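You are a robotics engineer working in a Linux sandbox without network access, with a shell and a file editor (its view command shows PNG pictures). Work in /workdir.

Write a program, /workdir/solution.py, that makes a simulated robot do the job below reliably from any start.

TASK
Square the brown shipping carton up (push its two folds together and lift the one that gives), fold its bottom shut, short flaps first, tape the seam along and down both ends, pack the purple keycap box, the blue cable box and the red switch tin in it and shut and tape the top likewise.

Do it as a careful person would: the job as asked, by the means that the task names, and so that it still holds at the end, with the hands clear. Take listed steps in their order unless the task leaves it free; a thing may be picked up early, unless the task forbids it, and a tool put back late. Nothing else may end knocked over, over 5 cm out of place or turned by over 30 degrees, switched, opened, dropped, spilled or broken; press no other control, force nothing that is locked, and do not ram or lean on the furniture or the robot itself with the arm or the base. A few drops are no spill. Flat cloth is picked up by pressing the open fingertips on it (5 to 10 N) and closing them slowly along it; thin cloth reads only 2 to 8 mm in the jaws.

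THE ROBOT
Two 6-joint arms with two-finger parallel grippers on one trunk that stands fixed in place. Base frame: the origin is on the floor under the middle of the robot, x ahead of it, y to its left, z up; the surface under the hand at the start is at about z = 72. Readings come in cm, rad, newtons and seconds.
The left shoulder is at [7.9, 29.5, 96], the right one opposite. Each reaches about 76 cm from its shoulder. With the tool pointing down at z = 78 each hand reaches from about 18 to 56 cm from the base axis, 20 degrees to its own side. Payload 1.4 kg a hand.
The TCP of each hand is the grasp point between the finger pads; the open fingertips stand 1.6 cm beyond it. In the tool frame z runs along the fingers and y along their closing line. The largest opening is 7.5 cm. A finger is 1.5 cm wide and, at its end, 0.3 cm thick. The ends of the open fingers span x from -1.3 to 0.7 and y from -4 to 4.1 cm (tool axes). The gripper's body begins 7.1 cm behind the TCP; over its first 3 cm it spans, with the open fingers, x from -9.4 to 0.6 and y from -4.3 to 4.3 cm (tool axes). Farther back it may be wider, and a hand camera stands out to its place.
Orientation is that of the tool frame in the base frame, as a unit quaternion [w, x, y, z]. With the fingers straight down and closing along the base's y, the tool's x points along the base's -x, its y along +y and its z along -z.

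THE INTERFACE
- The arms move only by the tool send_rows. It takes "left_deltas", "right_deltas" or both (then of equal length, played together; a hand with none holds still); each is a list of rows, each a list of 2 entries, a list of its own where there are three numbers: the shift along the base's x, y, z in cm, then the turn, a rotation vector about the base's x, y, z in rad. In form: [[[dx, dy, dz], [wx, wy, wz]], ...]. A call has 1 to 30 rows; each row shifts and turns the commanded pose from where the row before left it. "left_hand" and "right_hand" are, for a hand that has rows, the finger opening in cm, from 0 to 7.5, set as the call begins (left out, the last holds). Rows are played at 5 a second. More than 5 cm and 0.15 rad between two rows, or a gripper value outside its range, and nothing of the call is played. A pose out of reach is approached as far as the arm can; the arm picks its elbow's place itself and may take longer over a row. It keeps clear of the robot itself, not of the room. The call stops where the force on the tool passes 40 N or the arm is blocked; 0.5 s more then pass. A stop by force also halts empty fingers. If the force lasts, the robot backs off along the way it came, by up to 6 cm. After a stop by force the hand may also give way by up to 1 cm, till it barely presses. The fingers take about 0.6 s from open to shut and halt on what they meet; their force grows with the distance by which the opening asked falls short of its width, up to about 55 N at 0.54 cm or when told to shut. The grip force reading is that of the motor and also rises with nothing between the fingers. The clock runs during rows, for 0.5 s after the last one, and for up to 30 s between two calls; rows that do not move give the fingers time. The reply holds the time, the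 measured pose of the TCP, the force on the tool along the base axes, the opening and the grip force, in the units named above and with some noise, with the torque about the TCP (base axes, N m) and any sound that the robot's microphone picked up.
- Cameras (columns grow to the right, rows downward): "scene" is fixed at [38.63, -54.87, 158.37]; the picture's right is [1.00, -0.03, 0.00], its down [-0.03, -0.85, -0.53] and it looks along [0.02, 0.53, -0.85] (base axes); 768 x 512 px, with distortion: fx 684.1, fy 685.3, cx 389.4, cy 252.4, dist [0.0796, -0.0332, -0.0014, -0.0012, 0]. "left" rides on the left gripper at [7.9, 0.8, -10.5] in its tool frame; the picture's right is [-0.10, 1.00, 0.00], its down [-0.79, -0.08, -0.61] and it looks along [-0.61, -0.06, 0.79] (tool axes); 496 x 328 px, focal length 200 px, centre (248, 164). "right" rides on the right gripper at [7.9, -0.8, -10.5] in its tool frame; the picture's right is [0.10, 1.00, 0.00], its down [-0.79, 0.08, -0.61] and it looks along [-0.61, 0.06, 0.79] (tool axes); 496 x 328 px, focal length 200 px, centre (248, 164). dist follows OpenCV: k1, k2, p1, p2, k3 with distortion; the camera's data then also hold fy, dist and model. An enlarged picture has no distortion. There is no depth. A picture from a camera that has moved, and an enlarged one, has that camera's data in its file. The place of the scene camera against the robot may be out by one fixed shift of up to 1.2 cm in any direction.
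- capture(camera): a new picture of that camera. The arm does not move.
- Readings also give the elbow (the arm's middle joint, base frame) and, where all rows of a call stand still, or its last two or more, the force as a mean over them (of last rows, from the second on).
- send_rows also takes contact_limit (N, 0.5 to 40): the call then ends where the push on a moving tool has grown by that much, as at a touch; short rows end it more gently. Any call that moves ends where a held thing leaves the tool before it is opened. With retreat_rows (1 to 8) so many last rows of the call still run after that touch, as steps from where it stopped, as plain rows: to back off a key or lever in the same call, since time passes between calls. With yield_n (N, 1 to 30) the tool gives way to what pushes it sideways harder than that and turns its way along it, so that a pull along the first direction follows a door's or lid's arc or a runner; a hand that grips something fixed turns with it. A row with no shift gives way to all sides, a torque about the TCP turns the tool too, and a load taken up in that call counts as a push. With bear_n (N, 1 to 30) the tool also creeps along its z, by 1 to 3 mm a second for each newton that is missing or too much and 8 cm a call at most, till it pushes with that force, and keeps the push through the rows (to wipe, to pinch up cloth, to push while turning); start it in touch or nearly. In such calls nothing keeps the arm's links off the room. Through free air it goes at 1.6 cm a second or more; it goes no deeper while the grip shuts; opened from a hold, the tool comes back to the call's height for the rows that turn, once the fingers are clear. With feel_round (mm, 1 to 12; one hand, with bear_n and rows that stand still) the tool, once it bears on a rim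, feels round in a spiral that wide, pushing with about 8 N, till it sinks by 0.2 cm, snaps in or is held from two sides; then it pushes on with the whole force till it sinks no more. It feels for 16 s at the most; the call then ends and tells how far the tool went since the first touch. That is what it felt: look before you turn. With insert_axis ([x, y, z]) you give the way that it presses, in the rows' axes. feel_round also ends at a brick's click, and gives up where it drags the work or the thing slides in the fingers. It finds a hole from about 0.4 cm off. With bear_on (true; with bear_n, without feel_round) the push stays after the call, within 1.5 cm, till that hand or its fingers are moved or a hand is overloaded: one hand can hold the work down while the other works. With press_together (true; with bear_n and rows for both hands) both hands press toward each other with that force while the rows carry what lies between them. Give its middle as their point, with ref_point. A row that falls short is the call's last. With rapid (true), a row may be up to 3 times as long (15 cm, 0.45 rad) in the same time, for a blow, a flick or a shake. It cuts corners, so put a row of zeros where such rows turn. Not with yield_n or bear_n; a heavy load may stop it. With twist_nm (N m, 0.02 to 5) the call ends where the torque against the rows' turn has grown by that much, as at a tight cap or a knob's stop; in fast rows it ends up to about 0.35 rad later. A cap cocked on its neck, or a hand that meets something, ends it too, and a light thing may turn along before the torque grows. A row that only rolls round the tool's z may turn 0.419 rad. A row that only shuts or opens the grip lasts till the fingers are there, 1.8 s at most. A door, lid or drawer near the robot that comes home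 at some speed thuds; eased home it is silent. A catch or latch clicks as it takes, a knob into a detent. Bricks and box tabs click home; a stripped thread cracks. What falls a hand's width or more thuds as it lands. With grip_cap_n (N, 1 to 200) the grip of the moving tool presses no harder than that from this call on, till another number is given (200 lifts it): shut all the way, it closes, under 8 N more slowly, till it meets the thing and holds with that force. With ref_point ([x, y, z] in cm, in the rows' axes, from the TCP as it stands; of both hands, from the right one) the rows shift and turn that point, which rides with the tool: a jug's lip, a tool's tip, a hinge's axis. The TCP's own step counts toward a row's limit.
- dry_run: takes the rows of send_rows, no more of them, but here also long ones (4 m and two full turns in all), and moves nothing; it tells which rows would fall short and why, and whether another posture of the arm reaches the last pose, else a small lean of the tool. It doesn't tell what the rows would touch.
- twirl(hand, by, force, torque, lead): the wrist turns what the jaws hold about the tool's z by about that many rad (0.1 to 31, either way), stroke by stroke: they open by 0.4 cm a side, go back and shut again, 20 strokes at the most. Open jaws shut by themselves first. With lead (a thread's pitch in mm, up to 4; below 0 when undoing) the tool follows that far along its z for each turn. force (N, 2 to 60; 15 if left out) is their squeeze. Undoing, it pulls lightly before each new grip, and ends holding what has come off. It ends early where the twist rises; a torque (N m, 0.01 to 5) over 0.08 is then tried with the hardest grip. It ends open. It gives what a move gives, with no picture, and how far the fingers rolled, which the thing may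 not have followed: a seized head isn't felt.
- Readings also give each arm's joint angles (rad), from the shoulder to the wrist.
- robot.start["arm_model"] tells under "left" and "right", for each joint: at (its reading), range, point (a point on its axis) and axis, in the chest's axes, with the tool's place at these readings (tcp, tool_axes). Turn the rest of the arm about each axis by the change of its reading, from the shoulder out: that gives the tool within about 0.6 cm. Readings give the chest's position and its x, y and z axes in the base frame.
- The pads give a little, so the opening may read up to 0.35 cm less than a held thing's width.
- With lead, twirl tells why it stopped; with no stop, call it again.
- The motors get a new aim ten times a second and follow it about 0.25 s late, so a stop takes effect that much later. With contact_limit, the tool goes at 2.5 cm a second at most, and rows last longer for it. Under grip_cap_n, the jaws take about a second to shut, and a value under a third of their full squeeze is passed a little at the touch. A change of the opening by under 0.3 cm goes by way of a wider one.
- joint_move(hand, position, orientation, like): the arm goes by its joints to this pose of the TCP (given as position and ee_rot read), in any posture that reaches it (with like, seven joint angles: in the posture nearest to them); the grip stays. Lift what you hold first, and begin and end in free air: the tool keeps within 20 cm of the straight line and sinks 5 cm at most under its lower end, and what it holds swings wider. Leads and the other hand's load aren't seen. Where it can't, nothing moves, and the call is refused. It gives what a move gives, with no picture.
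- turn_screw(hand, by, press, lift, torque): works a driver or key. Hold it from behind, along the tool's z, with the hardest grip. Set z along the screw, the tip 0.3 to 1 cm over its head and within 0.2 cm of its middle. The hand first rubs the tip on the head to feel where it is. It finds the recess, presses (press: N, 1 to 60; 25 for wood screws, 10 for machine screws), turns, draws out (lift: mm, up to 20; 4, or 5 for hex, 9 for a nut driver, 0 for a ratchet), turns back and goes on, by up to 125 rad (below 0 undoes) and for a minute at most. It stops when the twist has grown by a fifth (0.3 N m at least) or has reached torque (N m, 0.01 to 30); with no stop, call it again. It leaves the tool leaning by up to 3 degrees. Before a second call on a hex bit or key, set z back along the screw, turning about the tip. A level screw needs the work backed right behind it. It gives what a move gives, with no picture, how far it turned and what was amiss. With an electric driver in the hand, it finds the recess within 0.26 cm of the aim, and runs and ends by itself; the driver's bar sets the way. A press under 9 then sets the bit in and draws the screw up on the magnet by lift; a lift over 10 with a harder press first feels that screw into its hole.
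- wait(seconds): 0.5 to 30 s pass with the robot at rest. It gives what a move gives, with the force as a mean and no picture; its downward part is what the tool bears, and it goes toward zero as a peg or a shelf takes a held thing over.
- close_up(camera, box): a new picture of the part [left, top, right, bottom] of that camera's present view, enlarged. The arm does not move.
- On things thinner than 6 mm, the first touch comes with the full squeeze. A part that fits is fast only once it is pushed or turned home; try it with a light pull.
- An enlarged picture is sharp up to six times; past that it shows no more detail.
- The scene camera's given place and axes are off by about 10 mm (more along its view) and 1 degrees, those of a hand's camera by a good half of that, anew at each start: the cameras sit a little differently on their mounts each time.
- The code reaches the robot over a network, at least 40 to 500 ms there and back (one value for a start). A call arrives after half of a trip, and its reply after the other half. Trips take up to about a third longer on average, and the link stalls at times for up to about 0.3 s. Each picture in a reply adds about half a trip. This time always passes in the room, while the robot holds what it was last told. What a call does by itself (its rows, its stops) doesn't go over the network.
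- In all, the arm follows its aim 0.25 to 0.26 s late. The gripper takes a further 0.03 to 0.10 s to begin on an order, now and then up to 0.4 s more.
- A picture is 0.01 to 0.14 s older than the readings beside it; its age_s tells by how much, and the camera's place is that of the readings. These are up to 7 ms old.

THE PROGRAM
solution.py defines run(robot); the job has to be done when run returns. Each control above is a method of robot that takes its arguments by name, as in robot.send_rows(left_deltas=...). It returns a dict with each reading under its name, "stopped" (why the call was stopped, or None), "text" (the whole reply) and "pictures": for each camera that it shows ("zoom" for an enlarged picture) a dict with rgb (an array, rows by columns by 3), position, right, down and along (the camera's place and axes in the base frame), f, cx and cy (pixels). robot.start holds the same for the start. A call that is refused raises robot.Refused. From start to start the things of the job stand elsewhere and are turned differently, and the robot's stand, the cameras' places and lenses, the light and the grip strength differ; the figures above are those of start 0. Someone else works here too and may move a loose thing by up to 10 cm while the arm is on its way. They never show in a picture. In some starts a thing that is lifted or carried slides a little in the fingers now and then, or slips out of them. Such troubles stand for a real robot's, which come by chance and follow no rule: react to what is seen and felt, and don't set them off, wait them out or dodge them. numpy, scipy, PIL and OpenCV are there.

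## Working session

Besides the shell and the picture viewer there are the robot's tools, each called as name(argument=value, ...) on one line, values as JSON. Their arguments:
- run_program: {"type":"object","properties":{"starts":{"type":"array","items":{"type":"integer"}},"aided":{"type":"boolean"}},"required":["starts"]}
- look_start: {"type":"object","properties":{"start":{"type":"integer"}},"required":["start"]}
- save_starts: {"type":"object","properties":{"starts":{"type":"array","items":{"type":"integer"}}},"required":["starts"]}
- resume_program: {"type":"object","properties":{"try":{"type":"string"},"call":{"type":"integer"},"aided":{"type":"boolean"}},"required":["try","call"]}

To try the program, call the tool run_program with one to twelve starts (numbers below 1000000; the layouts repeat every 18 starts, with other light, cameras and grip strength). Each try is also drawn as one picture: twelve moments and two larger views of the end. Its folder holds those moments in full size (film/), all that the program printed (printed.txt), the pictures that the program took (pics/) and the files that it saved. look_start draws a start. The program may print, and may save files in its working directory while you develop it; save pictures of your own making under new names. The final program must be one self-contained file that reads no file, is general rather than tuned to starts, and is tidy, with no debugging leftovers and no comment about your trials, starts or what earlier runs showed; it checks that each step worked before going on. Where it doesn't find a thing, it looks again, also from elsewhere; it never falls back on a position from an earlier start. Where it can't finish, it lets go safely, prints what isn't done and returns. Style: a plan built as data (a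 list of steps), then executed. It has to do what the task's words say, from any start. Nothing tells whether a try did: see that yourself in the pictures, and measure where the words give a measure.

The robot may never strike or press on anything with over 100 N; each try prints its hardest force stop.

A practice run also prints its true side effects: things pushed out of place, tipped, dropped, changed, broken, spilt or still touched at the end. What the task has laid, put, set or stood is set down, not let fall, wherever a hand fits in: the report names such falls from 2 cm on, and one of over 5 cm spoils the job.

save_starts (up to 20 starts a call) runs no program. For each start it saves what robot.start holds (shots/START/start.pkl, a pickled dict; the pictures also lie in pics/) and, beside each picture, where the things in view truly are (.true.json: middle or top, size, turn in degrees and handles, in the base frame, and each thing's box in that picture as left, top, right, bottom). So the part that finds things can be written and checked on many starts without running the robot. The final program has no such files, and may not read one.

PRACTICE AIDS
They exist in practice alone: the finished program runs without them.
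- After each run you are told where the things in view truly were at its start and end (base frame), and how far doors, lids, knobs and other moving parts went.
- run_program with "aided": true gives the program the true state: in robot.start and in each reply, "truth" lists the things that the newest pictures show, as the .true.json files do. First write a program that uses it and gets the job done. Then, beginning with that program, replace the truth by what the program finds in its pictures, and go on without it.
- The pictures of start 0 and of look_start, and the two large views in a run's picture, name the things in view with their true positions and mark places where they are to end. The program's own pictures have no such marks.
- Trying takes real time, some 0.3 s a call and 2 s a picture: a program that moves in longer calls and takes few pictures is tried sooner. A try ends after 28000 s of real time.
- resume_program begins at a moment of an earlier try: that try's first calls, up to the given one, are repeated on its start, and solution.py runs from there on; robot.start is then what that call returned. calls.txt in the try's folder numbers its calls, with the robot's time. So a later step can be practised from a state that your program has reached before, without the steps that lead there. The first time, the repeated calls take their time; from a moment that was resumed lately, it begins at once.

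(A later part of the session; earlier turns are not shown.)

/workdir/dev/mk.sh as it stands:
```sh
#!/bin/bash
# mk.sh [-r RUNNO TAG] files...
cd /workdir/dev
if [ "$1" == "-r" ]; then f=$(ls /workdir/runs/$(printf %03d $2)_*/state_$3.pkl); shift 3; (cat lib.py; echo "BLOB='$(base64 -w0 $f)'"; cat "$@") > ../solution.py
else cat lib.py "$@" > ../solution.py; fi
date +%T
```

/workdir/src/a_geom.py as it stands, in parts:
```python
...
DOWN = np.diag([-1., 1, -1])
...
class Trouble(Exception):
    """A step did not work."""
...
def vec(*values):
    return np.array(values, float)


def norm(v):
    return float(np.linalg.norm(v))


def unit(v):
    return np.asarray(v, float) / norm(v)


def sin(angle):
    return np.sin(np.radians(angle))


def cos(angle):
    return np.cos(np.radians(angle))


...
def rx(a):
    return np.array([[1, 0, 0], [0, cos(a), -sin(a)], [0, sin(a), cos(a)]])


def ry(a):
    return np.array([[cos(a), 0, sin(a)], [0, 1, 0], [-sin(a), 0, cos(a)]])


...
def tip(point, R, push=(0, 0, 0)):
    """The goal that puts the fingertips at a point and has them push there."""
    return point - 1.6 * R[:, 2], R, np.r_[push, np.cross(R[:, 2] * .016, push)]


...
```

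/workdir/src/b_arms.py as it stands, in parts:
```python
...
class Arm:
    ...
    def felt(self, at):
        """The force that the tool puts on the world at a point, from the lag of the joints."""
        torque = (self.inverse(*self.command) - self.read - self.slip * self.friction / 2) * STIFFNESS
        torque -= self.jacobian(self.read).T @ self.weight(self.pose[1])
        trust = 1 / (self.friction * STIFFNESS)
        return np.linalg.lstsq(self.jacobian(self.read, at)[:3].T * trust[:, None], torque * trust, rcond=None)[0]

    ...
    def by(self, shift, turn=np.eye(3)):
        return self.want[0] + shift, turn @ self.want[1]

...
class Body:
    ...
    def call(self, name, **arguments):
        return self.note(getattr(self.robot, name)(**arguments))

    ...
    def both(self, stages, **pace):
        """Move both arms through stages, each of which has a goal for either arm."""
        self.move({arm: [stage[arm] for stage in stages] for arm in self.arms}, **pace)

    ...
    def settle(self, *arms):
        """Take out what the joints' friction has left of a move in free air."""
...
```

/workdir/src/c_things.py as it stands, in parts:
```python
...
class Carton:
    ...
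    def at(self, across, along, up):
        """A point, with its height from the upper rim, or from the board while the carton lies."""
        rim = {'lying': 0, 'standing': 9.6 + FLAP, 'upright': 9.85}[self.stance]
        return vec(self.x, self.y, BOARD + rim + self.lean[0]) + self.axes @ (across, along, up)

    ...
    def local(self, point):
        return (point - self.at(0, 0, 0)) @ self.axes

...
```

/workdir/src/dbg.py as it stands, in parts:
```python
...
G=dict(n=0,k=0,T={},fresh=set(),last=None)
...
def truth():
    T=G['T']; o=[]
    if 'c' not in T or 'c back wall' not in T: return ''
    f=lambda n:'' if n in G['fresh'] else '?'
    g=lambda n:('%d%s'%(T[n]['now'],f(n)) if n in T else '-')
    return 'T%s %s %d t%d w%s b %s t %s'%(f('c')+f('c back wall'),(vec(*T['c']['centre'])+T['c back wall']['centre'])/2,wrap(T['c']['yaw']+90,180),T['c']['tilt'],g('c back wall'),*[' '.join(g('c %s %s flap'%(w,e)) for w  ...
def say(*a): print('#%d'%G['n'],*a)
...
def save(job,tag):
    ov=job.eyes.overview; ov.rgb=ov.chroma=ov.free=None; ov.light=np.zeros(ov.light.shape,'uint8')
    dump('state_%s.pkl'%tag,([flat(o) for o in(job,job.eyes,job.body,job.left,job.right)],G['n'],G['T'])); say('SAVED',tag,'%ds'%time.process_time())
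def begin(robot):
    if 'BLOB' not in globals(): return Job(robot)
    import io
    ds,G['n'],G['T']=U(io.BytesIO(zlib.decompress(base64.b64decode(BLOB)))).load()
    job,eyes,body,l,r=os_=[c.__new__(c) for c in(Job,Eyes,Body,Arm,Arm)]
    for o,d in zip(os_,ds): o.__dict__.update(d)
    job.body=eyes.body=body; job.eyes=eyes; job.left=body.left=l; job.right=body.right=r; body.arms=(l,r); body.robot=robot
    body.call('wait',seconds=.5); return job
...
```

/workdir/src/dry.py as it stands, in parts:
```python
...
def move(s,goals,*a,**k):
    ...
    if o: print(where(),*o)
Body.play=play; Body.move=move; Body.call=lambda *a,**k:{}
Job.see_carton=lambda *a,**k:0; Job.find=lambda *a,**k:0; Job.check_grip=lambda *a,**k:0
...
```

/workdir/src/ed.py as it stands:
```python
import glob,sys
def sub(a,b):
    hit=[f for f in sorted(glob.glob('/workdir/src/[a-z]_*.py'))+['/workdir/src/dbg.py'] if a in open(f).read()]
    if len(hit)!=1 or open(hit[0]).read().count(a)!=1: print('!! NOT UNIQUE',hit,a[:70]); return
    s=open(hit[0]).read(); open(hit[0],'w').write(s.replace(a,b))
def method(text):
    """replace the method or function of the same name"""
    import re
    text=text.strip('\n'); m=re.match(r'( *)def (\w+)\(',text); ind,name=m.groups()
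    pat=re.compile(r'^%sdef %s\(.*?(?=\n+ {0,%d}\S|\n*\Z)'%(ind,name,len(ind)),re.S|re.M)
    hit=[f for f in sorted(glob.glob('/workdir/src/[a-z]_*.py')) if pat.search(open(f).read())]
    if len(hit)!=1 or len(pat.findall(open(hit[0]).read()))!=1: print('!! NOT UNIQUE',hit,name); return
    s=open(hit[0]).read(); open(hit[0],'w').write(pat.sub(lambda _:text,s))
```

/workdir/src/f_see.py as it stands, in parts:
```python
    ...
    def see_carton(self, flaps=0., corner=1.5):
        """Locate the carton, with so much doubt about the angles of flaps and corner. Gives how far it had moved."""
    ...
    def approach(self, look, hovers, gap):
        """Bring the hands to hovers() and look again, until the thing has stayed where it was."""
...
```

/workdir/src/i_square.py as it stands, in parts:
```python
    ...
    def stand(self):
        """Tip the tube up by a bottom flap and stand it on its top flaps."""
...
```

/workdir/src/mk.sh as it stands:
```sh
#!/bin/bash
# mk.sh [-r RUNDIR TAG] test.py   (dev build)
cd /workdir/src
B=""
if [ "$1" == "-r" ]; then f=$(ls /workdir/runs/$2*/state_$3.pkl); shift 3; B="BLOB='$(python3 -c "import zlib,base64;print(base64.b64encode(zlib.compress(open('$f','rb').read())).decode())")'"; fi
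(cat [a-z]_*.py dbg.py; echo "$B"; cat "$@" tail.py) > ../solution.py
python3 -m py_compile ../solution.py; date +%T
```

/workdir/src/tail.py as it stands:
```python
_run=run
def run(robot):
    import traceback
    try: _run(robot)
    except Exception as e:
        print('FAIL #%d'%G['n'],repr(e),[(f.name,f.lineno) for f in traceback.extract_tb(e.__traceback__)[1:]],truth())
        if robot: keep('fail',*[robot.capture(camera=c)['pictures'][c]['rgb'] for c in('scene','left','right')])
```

```bash
cd /workdir; stat -c '%y %n' runs/043*/{solution.py,printed.txt,pics} | cut -c12-19,36-; awk 'NR>1{d=$2-p; t[$4]+=d; n[$4]++} {p=$2} END{for(k in t) print k,n[k],t[k]}' runs/053_start0/calls.txt; for c in 39 46 61 74 86 108 126 142 167 184 206 223 241 287 297 331 408 421 443 460 482 510 528 578 600; do sed -n "${c}p" runs/053_start0/calls.txt | awk '{printf "%s:%s ",$1,$2}'; done; echo; ls -la --time-style=full-iso runs/053_start0/pics | awk '{print substr($7,4,7),$9}' | grep -v json | sed -n '4,40p' | tr '\n' ' '
```

```text
03:04:49 runs/043_start0/solution.py
03:04:49 runs/043_start5/solution.py
03:07:18 runs/043_start0/printed.txt
03:06:47 runs/043_start5/printed.txt
03:07:09 runs/043_start0/pics
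03:06:39 runs/043_start5/pics
wait 13 129.2
send_rows 416 1094.6
capture 104 45.9
close_up 66 20
39:108.6 46:124.3 61:149.4 74:173.7 86:208.3 108:272.3 126:303.7 142:331.2 167:394.2 184:433.1 206:495.1 223:543.1 241:576.3 287:652.3 297:679.8 331:738.0 408:882.8 421:906.2 443:966.2 460:1005.3 482:1065.7 510:1133.0 528:1167.2 578:1247.8 600:1295.3 
00:00.0 465_left.png 00:00.0 469_zoom.png 00:00.0 470_left.png 00:00.0 471_right.png 00:00.0 476_zoom.png 00:00.0 477_left.png 00:00.0 478_right.png 00:00.0 482_zoom.png 00:00.0 483_right.png 00:00.0 494_zoom.png 00:00.0 495_right.png 00:00.0 504_zoom.png 00:00.0 505_left.png 00:00.0 506_right.png 00:00.0 517_zoom.png 00:00.0 518_left.png 00:00.0 519_right.png 00:00.0 521_zoom.png 00:00.0 522_left.png 00:00.0 523_right.png 00:00.0 541_zoom.png 00:00.0 542_left.png 00:00.0 544_zoom.png 00:00.0 545_left.png 00:00.0 558_zoom.png 00:00.0 559_left.png 00:00.0 562_zoom.png 00:00.0 563_left.png 00:00.0 564_right.png 00:00.0 569_zoom.png 00:00.0 570_left.png 00:00.0 571_right.png 00:00.0 574_zoom.png 00:00.0 575_right.png 00:00.0 582_zoom.png 00:00.0 583_left.png 00:00.0 611_zoom.png 
```

```bash
cd /workdir/src; cat > /tmp/e.py <<'EOF'
from ed import *
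method('''
    def square(self):
        """Push the two folds together, lift the right one, and fold the tube past square so that it stays open."""
        body, left, right = self.body, self.left, self.right

        def stop(up, lean=LEAN, push=(0, 0, 0)):
            axes = self.carton.axes
            return tip(self.carton.at(0, 11.7, up), axes @ rx(-lean) @ DOWN, axes @ push)

        def pusher(out, up, push=(0, 0, 0)):
            axes = self.carton.axes
            return tip(self.carton.at(0, -26 - out, up), axes @ DOWN, axes @ push)

        def lifter(angle, force):
            spoke = vec(0, -cos(angle), sin(angle))
            fold = vec(0, -10.6, .3) + spoke * 15.4
            R = carton.axes @ ry(-min(angle, 90) / 3) @ rx(-min(angle, 100) / 3.6) @ DOWN
            push = carton.axes @ unit(unit(fold - (0, 11.5, 0)) * .8 + spoke * .2) * -force
            return tip(carton.at(*fold) + R[:, 2] * min(2, 1 + angle / 40) - R[:, 1] * .6 + push * .08, R, push)

        def swing(*arc):
            body.both([{left: stop(low + .15, np.interp(angle, (15, 60, 105), (LEAN, 40, 52)), (0, -.8 * lifter(angle, force)[2][1], -1)),
                        right: lifter(angle, force)} for angle, force in arc], step=.7)
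            say(arc[-1], norm(left.tip - right.tip), carton.local(left.tip), truth()[:40])
        self.approach(self.see_carton, lambda: {left: stop(8), right: pusher(1.5, 8)}, 0)
        carton = self.carton
        body.move({left: stop(1.8), right: pusher(1.5, 1.8)}, step=2)
        body.settle(left, right)
        body.move({left: stop(0, push=-Z * 3), right: pusher(1.5, 0, -Z * 3)}, step=1)
        low, floor = carton.local(left.tip)[2], carton.local(right.tip)[2]
        say('touch', low, floor)
        body.move({left: stop(low + .15), right: [pusher(1.5, floor + .25), pusher(0, floor + .2, Y * 4)]}, step=.5)
        for force in 10, 14, 18, 23, 28:
            body.move({left: stop(low + .15, push=(0, -.8 * force, -1)),
                       right: pusher(-1.6, floor + (.3 if force == 10 else 1.2), Y * force)}, step=.5, hold=2)
            say(force, carton.local(left.tip), carton.local(right.tip), right.felt(right.tip), G['r'].get('right_wrist_force'), truth()[:40])
        swing((10, force - 3), (15, 16), (20, 13), (30, 10), (45, 7))
        if norm(left.tip - right.tip) > 35.2:
            swing((30, 7), (15, 7), (5, 7), (5, 0))
            raise Trouble('the folds did not give')
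        swing((65, 5), (90, 3.5), (105, 3))
        body.move({left: left.by(vec(0, 12, 14))})
        body.move({right: [lifter(angle, 3) for angle in (112, 120, 127, 133)]}, step=.8)
        body.call('wait', seconds=15)
        say(truth())
        body.move({right: [lifter(angle, 0) for angle in (125, 115, 105, 97, 90, 82)]}, step=.8)
        body.move({right: right.by(vec(0, -2.5, 4))}, step=1)
        carton.corner = 92
        self.see_carton(corner=8)
        if abs(self.carton.corner - 90) > 20:
            raise Trouble('the carton did not open')
''')
EOF
PYTHONPATH=. python3 /tmp/e.py
cat > t2.py <<'EOF'
LEAN=8
def run(robot):
    job=begin(robot); job.square(); save(job,'e'); job.stand(); save(job,'f')
EOF
sed -i "s/^Body.play=play/g['G']['r']={}; Body.play=play/" dry.py
./mk.sh -r 045 d t2.py; python3 dry.py
```

```text
04:48:49
```

resume_program(try="runs/045_start0", call=86, aided=true)

```text
start 0: the program ran to its end; ended at 246 s after 20 calls; force stops 0; side effects: oc work board is still touched; picture: runs/055_start0/film.png
truly, at the start (base frame, cm): brown shipping carton middle [34.6, -6.6, 73.1], turned -4.0 degrees; purple keycap box middle [26.4, 23.6, 74.4], turned -135.0 degrees; brown shipping carton inside top [34.2, -10.8, 80.7], turned -4.0 degrees; blue cable box middle [37.0, 18.3, 74.7], turned -94.0 degrees; red switch tin middle [52.0, 24.0, 75.0], turned 99.0 degrees; brown shipping carton left wall middle [31.6, -6.4, 73.7], turned to 2.0 degrees (shut 90.0, open 0.0); brown shipping carton left bottom flap middle [30.9, -14.6, 73.7], turned to 0.0 degrees (shut 90.0, open 0.0); brown shipping carton left top flap middle [32.2, 1.8, 73.7], turned to 0.0 degrees (shut 90.0, open 0.0); brown shipping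 carton front bottom flap middle [33.9, -15.2, 73.1], turned to 0.0 degrees (shut 90.0, open 0.0); packing board middle [36.2, -11.7, 72.4], turned -90.0 degrees; brown shipping carton front top flap middle [35.2, 2.0, 73.1], turned to 0.0 degrees (shut 90.0, open 0.0); brown shipping carton back wall middle [49.5, -7.8, 74.0], turned to 178.0 degrees (shut 90.0, open 0.0); brown shipping carton back bottom flap middle [48.8, -16.4, 74.0], turned to 0.0 degrees (shut 90.0, open 0.0); brown shipping carton back top flap middle [50.2, 0.8, 74.0], turned to 0.0 degrees (shut 90.0, open 0.0); red tape gun middle [34.7, -40.5, 75.8], turned 5.0 degrees; folded purple t-shirt middle [29.5, 59.9, 75.1], turned -89.0 degrees
truly, at the end (base frame, cm): brown shipping carton middle [43.2, -2.2, 73.1], turned -87.0 degrees; purple keycap box middle [26.4, 23.6, 74.4], turned -135.0 degrees; brown shipping carton inside top [39.0, -2.4, 80.7], turned -87.0 degrees; blue cable box middle [52.2, 36.5, 73.8], turned -89.0 degrees; red switch tin middle [52.0, 24.0, 75.0], turned 99.0 degrees; brown shipping carton left wall middle [43.1, 0.8, 73.7], turned to 2.0 degrees (shut 90.0, open 0.0); brown shipping carton right wall middle [44.1, -20.2, 73.3], turned to 2.0 degrees (shut 90.0, open 0.0); brown shipping carton left bottom flap middle [34.8, 0.4, 73.7], turned to 0.0 degrees (shut 90.0, open 0.0); brown shipping carton left top flap middle [51.3, 1.2, 73.7], turned to 0.0 degrees (shut 90.0, open 0.0); brown shipping carton back wall middle [43.9, -17.2, 74.0], turned to 178.0 degrees (shut 90.0, open 0.0); brown shipping carton right bottom flap middle [35.8, -20.6, 73.3], turned to -0.1 degrees (shut 90.0, open 0.0); brown shipping carton front bottom flap middle [34.6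, -2.7, 73.1], turned to 0.1 degrees (shut 90.0, open 0.0); brown shipping carton front top flap middle [51.8, -1.8, 73.1], turned to 0.1 degrees (shut 90.0, open 0.0); brown shipping carton back bottom flap middle [35.3, -17.6, 74.0], turned to 0.5 degrees (shut 90.0, open 0.0); brown shipping carton back top flap middle [52.5, -16.8, 74.0], turned to 0.5 degrees (shut 90.0, open 0.0); red tape gun middle [37.2, -46.5, 75.8], turned 45.0 degrees
truly, parts that move: brown shipping carton left wall turns from 90 (shut) to 0 (open) degrees: 2 at the start, 2 to 2 on the way, 2 at the end; brown shipping carton left bottom flap turns from 90 (shut) to 0 (open) degrees: 0 at the start, 0 to 0 on the way, 0 at the end; brown shipping carton left top flap turns from 90 (shut) to 0 (open) degrees: 0 at the start, 0 to 0 on the way, 0 at the end; brown shipping carton front bottom flap turns from 90 (shut) to 0 (open) degrees: 0 at the start, 0 to 0.1 on the way, 0.1 at the end; brown shipping carton front top flap turns from 90 (shut) to 0 (open) degrees: 0 at the start, 0 to 0.2 on the way, 0.1 at the end; brown shipping carton back wall turns from 90 (shut) to 0 (open) degrees: 178 at the start, 178 to 178 on the way, 178 at the end; brown shipping carton back bottom flap turns from 90 (shut) to 0 (open) degrees: 0 at the start, 0 to 0.5 on the way, 0.5 at the end; brown shipping carton back top flap turns from 90 (shut) to 0 (open) degrees: 0 at the start, 0 to 0.5 on the way, 0.5 at the end
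#92 see [ 42.6 -11.   73.5] 2 w178 [ 0. -1. -0. -0.] 0.97 157 T [ 43.  -10.6  73.5] 3 t0 w178 b 0 0 0 0 t 0? 0 0 0
#95 touch -0.37098742805792995 -0.33143372184915165
#97 10 [-0.2 11.8 -0.3] [ -0.5 -24.3  -0.3] [-0.1  9.8 -0.2] [3.3, -12.0, 2.9] T [43.  -9.3 73.5] 3 t0 w178 b 0 0 0 0 t
#98 14 [-0.2 11.7 -0.3] [ -0.7 -24.1   0.4] [ 0.  13.5  3.3] [1.5, -15.7, -1.1] T [43.  -9.3 73.8] 3 t1 w178 b 0 0 0 0 t
#99 18 [-0.2 11.6 -0.3] [ -0.8 -23.9   0.5] [ 0.  17.3  2.8] [-0.2, -18.7, -1.6] T [42.9 -9.3 73.9] 3 t1 w178 b 0 0 0 0 t
#100 23 [-0.1 11.5 -0.2] [ -0.8 -23.8   0.5] [-0.1 22.   2.3] [0.8, -23.7, -1.5] T [42.9 -9.2 73.9] 2 t1 w178 b 0 0 0 0 t
#101 28 [-0.1 11.4 -0.2] [ -0.8 -23.6   0.6] [-0.3 26.7  2.2] [1.2, -27.7, -2.0] T [42.9 -9.2 73.9] 2 t1 w178 b 0 0 0 0 t
#102 (45, 7) 36.232172579461064 [-0.2 12.  -0.2] T [43.  -8.4 78. ] 3 t14 w178 b 0 0 0 0 
#103 (5, 0) 38.04442416598304 [ 0.4 11.7 -0.3] T [43.5 -9.7 73.5] 3 t0 w178 b 0 0 0 0 t
FAIL #103 Trouble('the folds did not give') [('run', 1790), ('square', 1332)] T [43.5 -9.7 73.5] 3 t0 w178 b 0 0 0 0 t 0? 0 0 0
```

```bash
cd /workdir/src; ls -la; wc -l [a-z]_*.py; cat mk.sh; cat a_geom.py b_arms.py
```

```text
total 156
drwxr-xr-x  2 agent agent  4096 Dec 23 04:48 .
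drwxr-xr-x 10 agent agent  4096 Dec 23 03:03 ..
-rw-r--r--  1 agent agent  2941 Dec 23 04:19 a_geom.py
-rw-r--r--  1 agent agent 14534 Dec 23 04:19 b_arms.py
-rw-r--r--  1 agent agent  5734 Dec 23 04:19 c_things.py
-rw-r--r--  1 agent agent 17746 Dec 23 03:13 d_vision.py
-rw-r--r--  1 agent agent  4254 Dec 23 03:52 dbg.py
-rw-r--r--  1 agent agent  1891 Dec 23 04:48 dry.py
-rw-r--r--  1 agent agent  6067 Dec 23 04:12 e_job.py
-rw-r--r--  1 agent agent   846 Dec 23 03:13 ed.py
-rw-r--r--  1 agent agent  6418 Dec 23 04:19 f_see.py
-rw-r--r--  1 agent agent   980 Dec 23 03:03 fake.py
-rw-r--r--  1 agent agent  6041 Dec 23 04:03 g_items.py
-rw-r--r--  1 agent agent  1959 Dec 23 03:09 h_gun.py
-rw-r--r--  1 agent agent  6082 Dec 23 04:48 i_square.py
-rw-r--r--  1 agent agent  7726 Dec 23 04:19 j_flaps.py
-rw-r--r--  1 agent agent  4932 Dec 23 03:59 k_tape.py
-rw-r--r--  1 agent agent  5046 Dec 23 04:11 l_pack.py
-rwxr-xr-x  1 agent agent   393 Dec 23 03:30 mk.sh
-rw-r--r--  1 agent agent   344 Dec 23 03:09 t1.py
-rw-r--r--  1 agent agent   101 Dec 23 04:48 t2.py
-rw-r--r--  1 agent agent   211 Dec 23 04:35 t3.py
-rw-r--r--  1 agent agent   327 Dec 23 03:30 tail.py
  113 a_geom.py
  293 b_arms.py
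  141 c_things.py
  331 d_vision.py
  116 e_job.py
  117 f_see.py
  109 g_items.py
   43 h_gun.py
  110 i_square.py
  148 j_flaps.py
  102 k_tape.py
   93 l_pack.py
 1716 total
#!/bin/bash
# mk.sh [-r RUNDIR TAG] test.py   (dev build)
cd /workdir/src
B=""
if [ "$1" == "-r" ]; then f=$(ls /workdir/runs/$2*/state_$3.pkl); shift 3; B="BLOB='$(python3 -c "import zlib,base64;print(base64.b64encode(zlib.compress(open('$f','rb').read())).decode())")'"; fi
(cat [a-z]_*.py dbg.py; echo "$B"; cat "$@" tail.py) > ../solution.py
python3 -m py_compile ../solution.py; date +%T
"""Square a flat carton, fold and tape its bottom, pack three things in it, fold and tape its top.

Lengths are in cm, forces in newtons, joint angles in radians and all other angles in degrees.
A pose is (position, rotation matrix). A goal is a pose, with the push of the tool as an optional third entry.
"""
import re
from dataclasses import dataclass, field, replace

import cv2
import numpy as np
from scipy.optimize import lsq_linear
from scipy.spatial.transform import Rotation

X, Y, Z = np.eye(3)
DOWN = np.diag([-1., 1, -1])
BOARD = 72.9                # the work frame is calibrated so that the packing board's top lies at this height


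class Trouble(Exception):
    """A step did not work."""


# ---------------------------------------------------------------- geometry

def vec(*values):
    return np.array(values, float)


def norm(v):
    return float(np.linalg.norm(v))


def unit(v):
    return np.asarray(v, float) / norm(v)


def sin(angle):
    return np.sin(np.radians(angle))


def cos(angle):
    return np.cos(np.radians(angle))


def wrap(angle, period=360):
    return (angle + period / 2) % period - period / 2


def bearing(v):
    return np.degrees(np.arctan2(v[1], v[0]))


def ramp(x, zero, one):
    return np.clip((x - zero) / (one - zero), 0, 1)


def rx(a):
    return np.array([[1, 0, 0], [0, cos(a), -sin(a)], [0, sin(a), cos(a)]])


def ry(a):
    return np.array([[cos(a), 0, sin(a)], [0, 1, 0], [-sin(a), 0, cos(a)]])


def rz(a):
    return np.array([[cos(a), -sin(a), 0], [sin(a), cos(a), 0], [0, 0, 1]])


def spin(turn):
    """Rotation matrix of a rotation vector in degrees."""
    return cv2.Rodrigues(np.radians(np.asarray(turn, float)))[0]


def rotvec(R):
    return Rotation.from_matrix(R).as_rotvec()


def frame(z, x):
    z = unit(z)
    x = unit(x - z * (x @ z))
    return np.column_stack([x, np.cross(z, x), z])


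def between(a, b, t):
    return a[0] + (b[0] - a[0]) * t, spin(np.degrees(rotvec(b[1] @ a[1].T)) * t) @ a[1]


def tip(point, R, push=(0, 0, 0)):
    """The goal that puts the fingertips at a point and has them push there."""
    return point - 1.6 * R[:, 2], R, np.r_[push, np.cross(R[:, 2] * .016, push)]


def carry(balls, p, R):
    """Balls (rows of x, y, z, radius) taken from a frame into its parent."""
    return np.c_[balls[:, :3] @ R.T + p, balls[:, 3]]


def stack(boxes):
    """Boxes (centre, axes, half size) as three arrays."""
    return tuple(np.array(part, float) for part in zip(*boxes))


def box_gap(balls, boxes, axis=None):
    """The least gap between balls and boxes; with axis 0, one for each box."""
    centres, axes, halves = boxes
    d = np.abs(np.einsum('nbi,bij->nbj', balls[:, None, :3] - centres, axes)) - halves
    return (np.linalg.norm(np.maximum(d, 0), axis=2) + np.minimum(d.max(2), 0) - balls[:, 3:]).min(axis)


def ball_gap(a, b):
    return (np.linalg.norm(a[:, None, :3] - b[:, :3], axis=2) - a[:, 3:] - b[:, 3]).min()


# ---------------------------------------------------------------- arms

LOW = vec(-2.58, -1.53, .42, -1.533, -1.533, -2.055)
HIGH = vec(2.58, 2.05, 3.05, 1.533, 1.533, 2.055)
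STIFFNESS = vec(80, 80, 80, 10, 10, 10)             # N m per rad
CHEST = stack([((4, 0, 88), np.eye(3), (12, 42.5, 2))])


def hand_parts(gap):
    """The gripper as groups of balls in the tool frame; each group spans a convex part."""
    def finger(side, *corners):
        return [(x, side * (gap / 2 + y), z, .2) for x, z, thick in corners for y in (.2, thick - .2)]
    ends = (.5, 1.4, .4), (-.5, 1.4, .4), (.5, -.5, .7), (-2.3, -.5, .7), (.5, -2.3, 1), (-4, -2.3, 1)
    knee = (.5, -4.2, 1.8), (-3, -4.2, 1.8), (-5.8, -4.2, 1.8)
    root = (.5, -6.3, 2.6), (-3, -6.3, 2.6), (-6.3, -6.3, 2.6), (-9.6, -6.1, 2.6)
    parts = [finger(side, *knee, *rest) for side in (1, -1) for rest in (ends, root)]
    parts.append([(x, y, -8.1, 1.1) for x in (-.5, -3.2, -6, -8.7) for y in (-3.5, 0, 3.5)])
    parts.append([(-4.5, 0, z, 2.9) for z in (-11, -14)])
    parts.append([(x, 0, -12.5, .7) for x in (0, 2, 4, 6)] + [(8.9, 0, -12.3, 2)])
    return [np.array(part) for part in parts]


class Arm:
    """One arm's kinematics and commanded state. Joint angles are those that the motors read."""

    def __init__(self, name, sign):
        self.name, self.sign = name, sign
        self.base = vec(6, 30 * sign, 96)
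        self.zero, self.shift, self.mount = np.zeros(6), np.zeros(3), np.zeros(6)
        self.friction = vec(7, 21, 17, 13, 9, 11) / 1000
        self.load = None                            # weight, its centre and its balls, in the tool frame
        self.read = self.q = self.command = self.want = self.gap = None
        self.slip, self.bias, self.push = np.zeros(6), np.zeros(6), np.zeros(6)

    def chain(self, q, shift=0):
        """Points and axes of the six joints, and the tool's pose."""
        q = np.degrees(q)
        turret = rz(q[0])
        upper, fore, wrist = (turret @ ry(a) for a in (q[1], q[1] + q[2] - 90, q[1] + q[2] + q[3] - 90))
        R = wrist @ rz(q[4]) @ rx(q[5]) @ ry(90)
        points = np.cumsum([self.base + shift, turret[:, 0] * 2, upper[:, 2] * 26.4, fore @ (24.5, 0, 6),
                            wrist[:, 0] * 7.4, np.zeros(3)], axis=0)
        axes = np.array([Z, *[turret[:, 1]] * 3, wrist[:, 2], R[:, 2]])
        return points, axes, (points[5] + R @ (4.4, 0, 16.63), R)

    def inverse(self, p, R):
        w = p - R @ (4.4, 0, 16.63) - self.base
        M = rz(-bearing(w)) @ R @ ry(-90)
        pitch = (np.arctan2(-M[2, 0], M[0, 0]) + 2) % (2 * np.pi) - 2
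        out, up = np.hypot(w[0], w[1]) - 2 - 7.4 * np.cos(pitch), w[2] + 7.4 * np.sin(pitch)
        upper, fore = 26.4, np.hypot(24.5, 6)
        bend = np.arccos(np.clip((out ** 2 + up ** 2 - upper ** 2 - fore ** 2) / (2 * upper * fore), -1, 1))
        shoulder = np.arctan2(out, up) - np.arctan2(fore * np.sin(bend), upper + fore * np.cos(bend))
        elbow = bend + np.arctan2(6, 24.5)
        return vec(np.arctan2(w[1], w[0]), shoulder, elbow, pitch + np.pi / 2 - shoulder - elbow,
                   np.arcsin(np.clip(M[1, 0], -1, 1)), np.arctan2(-M[1, 2], M[1, 1]))

    def place(self, q):
        """Where the tool truly is at these readings."""
        return self.chain(q + self.zero, self.shift)[2]

    def jacobian(self, q, at=None):
        points, axes, (p, _) = self.chain(q + self.zero, self.shift)
        return np.c_[np.cross(axes, ((p if at is None else at) - points) / 100), axes].T

    def limits(self):
        return np.maximum(LOW, LOW - .03 - self.zero), np.minimum(HIGH, HIGH + .03 - self.zero)

    def margin(self, goal):
        """How far the joints stay from their ends at a pose; below zero it is out of reach."""
        q = self.inverse(goal[0] - self.shift, goal[1]) - self.zero
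        low, high = self.limits()
        return min((q - low).min(), (high - q).min())

    def joints(self, goal):
        """Readings for a true pose. At a joint's end the tool leans rather than miss its place."""
        p, R = goal[:2]
        low, high = self.limits()
        free = self.inverse(p - self.shift, R) - self.zero
        q = np.clip(free, low, high)
        weight = vec(1, 1, 1, .02, .02, .02)
        for _ in range(8 if (q != free).any() else 0):
            now = self.place(q)
            miss = np.r_[(p - now[0]) / 100, rotvec(R @ now[1].T)] * weight
            system = np.vstack([self.jacobian(q) * weight[:, None], np.eye(6) * .005])
            q = q + lsq_linear(system, np.r_[miss, np.zeros(6)], (low - q - 1e-9, high - q + 1e-9), method='bvls').x
        return q

    def parts(self, q, gap=None):
        """Hand, links and load as groups of balls."""
        points, axes, pose = self.chain(q + self.zero, self.shift)
        _, shoulder, elbow, wrist, yoke, _ = points
        ridge = elbow + unit(np.cross(wrist - elbow, axes[1])) * 6
        links = [[(*yoke, 3.8), (*(yoke + axes[4] * 6.5), 4), (*wrist, 4.5)],
                 [(*p, 3.5) for p in np.linspace(wrist, ridge, 6)],
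                 [(*p, 4.5) for p in np.linspace(shoulder, elbow, 6)] + [(*ridge, 4.5)]]
        tool = hand_parts(self.gap if gap is None else gap) + ([self.load[2]] if self.load else [])
        return [carry(part, *pose) for part in tool] + [np.array(link) for link in links]

    def balls(self, q, gap=None):
        return np.vstack(self.parts(q, gap))

    def weight(self, R):
        """The wrench that bears the load."""
        if not self.load:
            return np.zeros(6)
        return np.r_[Z, np.cross(R @ self.load[1] / 100, Z)] * self.load[0]

    def aim(self, pose, push):
        """The command that brings the soft joints to a pose against friction, load and the wanted push."""
        q = self.joints(pose)
        self.slip = np.clip(self.slip + (q - self.q) / .004, -1, 1)
        self.q, self.want, self.push = q, pose, push
        lead = self.slip * self.friction + self.bias + self.jacobian(q).T @ (push + self.weight(pose[1])) / STIFFNESS
        return self.chain(np.clip(q + lead, LOW, HIGH))[2]

    def felt(self, at):
        """The force that the tool puts on the world at a point, from the lag of the joints."""
        torque = (self.inverse(*self.command) - self.read - self.slip * self.friction / 2) * STIFFNESS
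        torque -= self.jacobian(self.read).T @ self.weight(self.pose[1])
        trust = 1 / (self.friction * STIFFNESS)
        return np.linalg.lstsq(self.jacobian(self.read, at)[:3].T * trust[:, None], torque * trust, rcond=None)[0]

    def sync(self):
        """Take the measured pose as the commanded one."""
        self.q, self.command, self.want = self.read, self.chain(self.read)[2], self.pose
        self.slip, self.bias, self.push = np.zeros(6), np.zeros(6), np.zeros(6)

    def by(self, shift, turn=np.eye(3)):
        return self.want[0] + shift, turn @ self.want[1]

    @property
    def pose(self):
        return self.place(self.read)

    @property
    def tip(self):
        p, R = self.pose
        return p + 1.6 * R[:, 2]

    @property
    def away(self):
        """A pose out at the side, clear of the work and of the cameras' view."""
        return self.place(vec(self.sign * .7, -.25, 1.65, 1.15, 0, 0))


class Body:
    """Both arms, moved together through the robot's calls."""

    def __init__(self, robot):
        self.robot = robot
        self.left, self.right = self.arms = Arm('left', 1), Arm('right', -1)
        self.heard = []
        self.note(robot.start)
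        for arm in self.arms:
            arm.sync()

    def note(self, reply):
        for arm in self.arms:
            if arm.name + '_position' in reply:
                R = Rotation.from_quat(np.roll(reply[arm.name + '_ee_rot'], -1)).as_matrix()
                arm.read = arm.inverse(vec(*reply[arm.name + '_position']), R)
                arm.gap = reply[arm.name + '_finger_gap']
        for sounds in re.findall(r'heard: (.*)', reply.get('text', '')):
            self.heard += re.findall(r'\w+', sounds)
        return reply

    def call(self, name, **arguments):
        return self.note(getattr(self.robot, name)(**arguments))

    def other(self, arm):
        return self.right if arm is self.left else self.left

    def play(self, paths, grips=None):
        """Send lists of commanded poses, one list for each moving arm."""
        rows = {arm: [arm.command] for arm in paths}
        for poses in zip(*paths.values()):
            last = [rows[arm][-1] for arm in paths]
            n = 1 + int(max(max(norm(b[0] - a[0]) / 4.8, norm(rotvec(b[1] @ a[1].T)) / .145)
                            for a, b in zip(last, poses)))
            for arm, a, b in zip(paths, last, poses):
                rows[arm] += [between(a, b, (i + 1) / n) for i in range(n)]
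        arguments = {arm.name + '_hand': float(gap) for arm, gap in (grips or {}).items()}
        for arm, poses in rows.items():
            arguments[arm.name + '_deltas'] = [[(b[0] - a[0]).tolist(), rotvec(b[1] @ a[1].T).tolist()]
                                               for a, b in zip(poses, poses[1:31])]
        reply = self.call('send_rows', **arguments)
        short = re.search(r'(?:stopped in|as far as the arm can:) rows? (\d+)', reply['text'])
        done = int(short.group(1)) if short else 30
        for arm, poses in rows.items():
            arm.command = poses[min(done, len(poses) - 1)]
        if reply['stopped'] or short:
            let_go = 'left the tool' in reply['text'] and not any(arm.load for arm in paths)
            for arm in paths:
                if not reply['stopped']:
                    self.reset(arm)
                arm.command = arm.chain(arm.read)[2]
                if not let_go:
                    arm.sync()
            if not let_go:
                raise Trouble(reply['stopped'] or 'a move fell short')
        rest = {arm: poses[done + 1:] for arm, poses in rows.items()}
        if any(rest.values()):
            self.play(rest)

    def reset(self, arm):
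        """Bring an arm's commanded pose back to its measured one."""
        p, R = arm.chain(arm.read)[2]
        try:
            self.call('joint_move', hand=arm.name, position=p.tolist(),
                      orientation=np.roll(Rotation.from_matrix(R).as_quat(), 1).tolist())
        except self.robot.Refused:
            pass

    def move(self, goals, grips=None, step=3., turn=6.5, hold=1):
        """Go straight through goals (one or a list for each arm), by at most so much a row."""
        goals = {arm: goal if isinstance(goal, list) else [goal] for arm, goal in goals.items()}
        for arm in grips or {}:
            goals.setdefault(arm, [(*arm.want, arm.push)])
        paths = {arm: [] for arm in goals}
        for i in range(max(map(len, goals.values()))):
            legs = {}
            for arm, way in goals.items():
                p, R, *push = way[min(i, len(way) - 1)]
                legs[arm] = arm.want, (p, R), arm.push, np.r_[(*push, np.zeros(6))][:6]
            n = max(max(norm(b[0] - a[0]) / step, np.degrees(norm(rotvec(b[1] @ a[1].T))) / turn, norm(g - f) / 2.5)
                    for a, b, f, g in legs.values())
            shares = np.linspace(0, 1, int(n - 1e-6) + 2)[1:]
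            for arm, (a, b, f, g) in legs.items():
                paths[arm] += [arm.aim(between(a, b, t), f + (g - f) * t) for t in shares]
        self.play({arm: path + path[-1:] * hold for arm, path in paths.items()}, grips)

    def both(self, stages, **pace):
        """Move both arms through stages, each of which has a goal for either arm."""
        self.move({arm: [stage[arm] for stage in stages] for arm in self.arms}, **pace)

    def grip(self, arm, gap):
        self.move({}, {arm: gap}, hold=4)

    def settle(self, *arms):
        """Take out what the joints' friction has left of a move in free air."""
        off = [arm for arm in arms if norm(arm.pose[0] - arm.place(arm.q)[0]) > .2]
        for arm in off:
            miss = arm.q - arm.read
            large = np.abs(miss) > vec(2, 2, 2, 4, 4, 4) / 1000
            arm.slip = np.where(large, np.sign(miss), arm.slip)
            arm.bias = np.clip(arm.bias + large * miss * .8, -arm.friction, arm.friction)
        if off:
            self.play({arm: [arm.aim(arm.want, arm.push)] * 2 for arm in off})

    def room(self, arm, q, boxes, gap=None):
        return self.clearances(arm, q, boxes, gap).min()

    def clearances(self, arm, q, boxes, gap=None):
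        """An arm's clearance from each of some boxes, from the chest and from the other arm."""
        balls = arm.balls(q, gap)
        return np.r_[box_gap(balls, boxes, 0), box_gap(balls[:-7], CHEST), self.apart(arm, q, balls)]

    def apart(self, arm, q, balls=None):
        """How much nearer an arm may come to the other one."""
        other = self.other(arm)
        return ball_gap(arm.balls(q) if balls is None else balls, other.balls(other.q)) - 4

    def travel(self, arm, goal, boxes, gap=None):
        """Go to a pose by the joints, round whatever is in the way."""
        start, end = arm.q, arm.joints(goal)
        wide = max(arm.gap, gap or 0)
        first, last = (self.clearances(arm, q, boxes, wide) - .3 for q in (start, end))

        def spread(way, pace):
            return np.vstack([np.linspace(a, b, int(np.abs((b - a) * (2, 2, 2, 1, 1, 1)).max() / pace) + 2)[1:]
                              for a, b in zip(way, way[1:])])

        def clear(way):
            steps = spread(way, .08)
            return all((self.clearances(arm, q, boxes, wide)
                        > np.minimum(first + 4 * norm(q - start), last + 4 * norm(q - end)).clip(max=2)).all()
                       for q in np.vstack([steps[2::5], steps]))
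        rng = np.random.default_rng(0)
        for attempt in range(400):
            way = [start, end]
            if attempt:
                reach = min(.25 + attempt / 80, 1)
                lift = vec(0, -.7, 0, 0, 0, 0) * rng.random() + rng.normal(size=6) * vec(.25, .15, .3, .4, .3, .3)
                way[1:1] = [np.clip(start + (end - start) * t + (lift + rng.normal(size=6) * .1) * reach, *arm.limits())
                            for t in (rng.uniform(0, .4), rng.uniform(.6, 1))]
            if clear(way):
                arm.bias = np.zeros(6)
                path = [arm.aim(arm.place(q), np.zeros(6)) for q in spread(way, .13)]
                return self.play({arm: path + path[-1:]}, None if gap is None else {arm: gap})
        raise Trouble(f'no free way for the {arm.name} arm')
```

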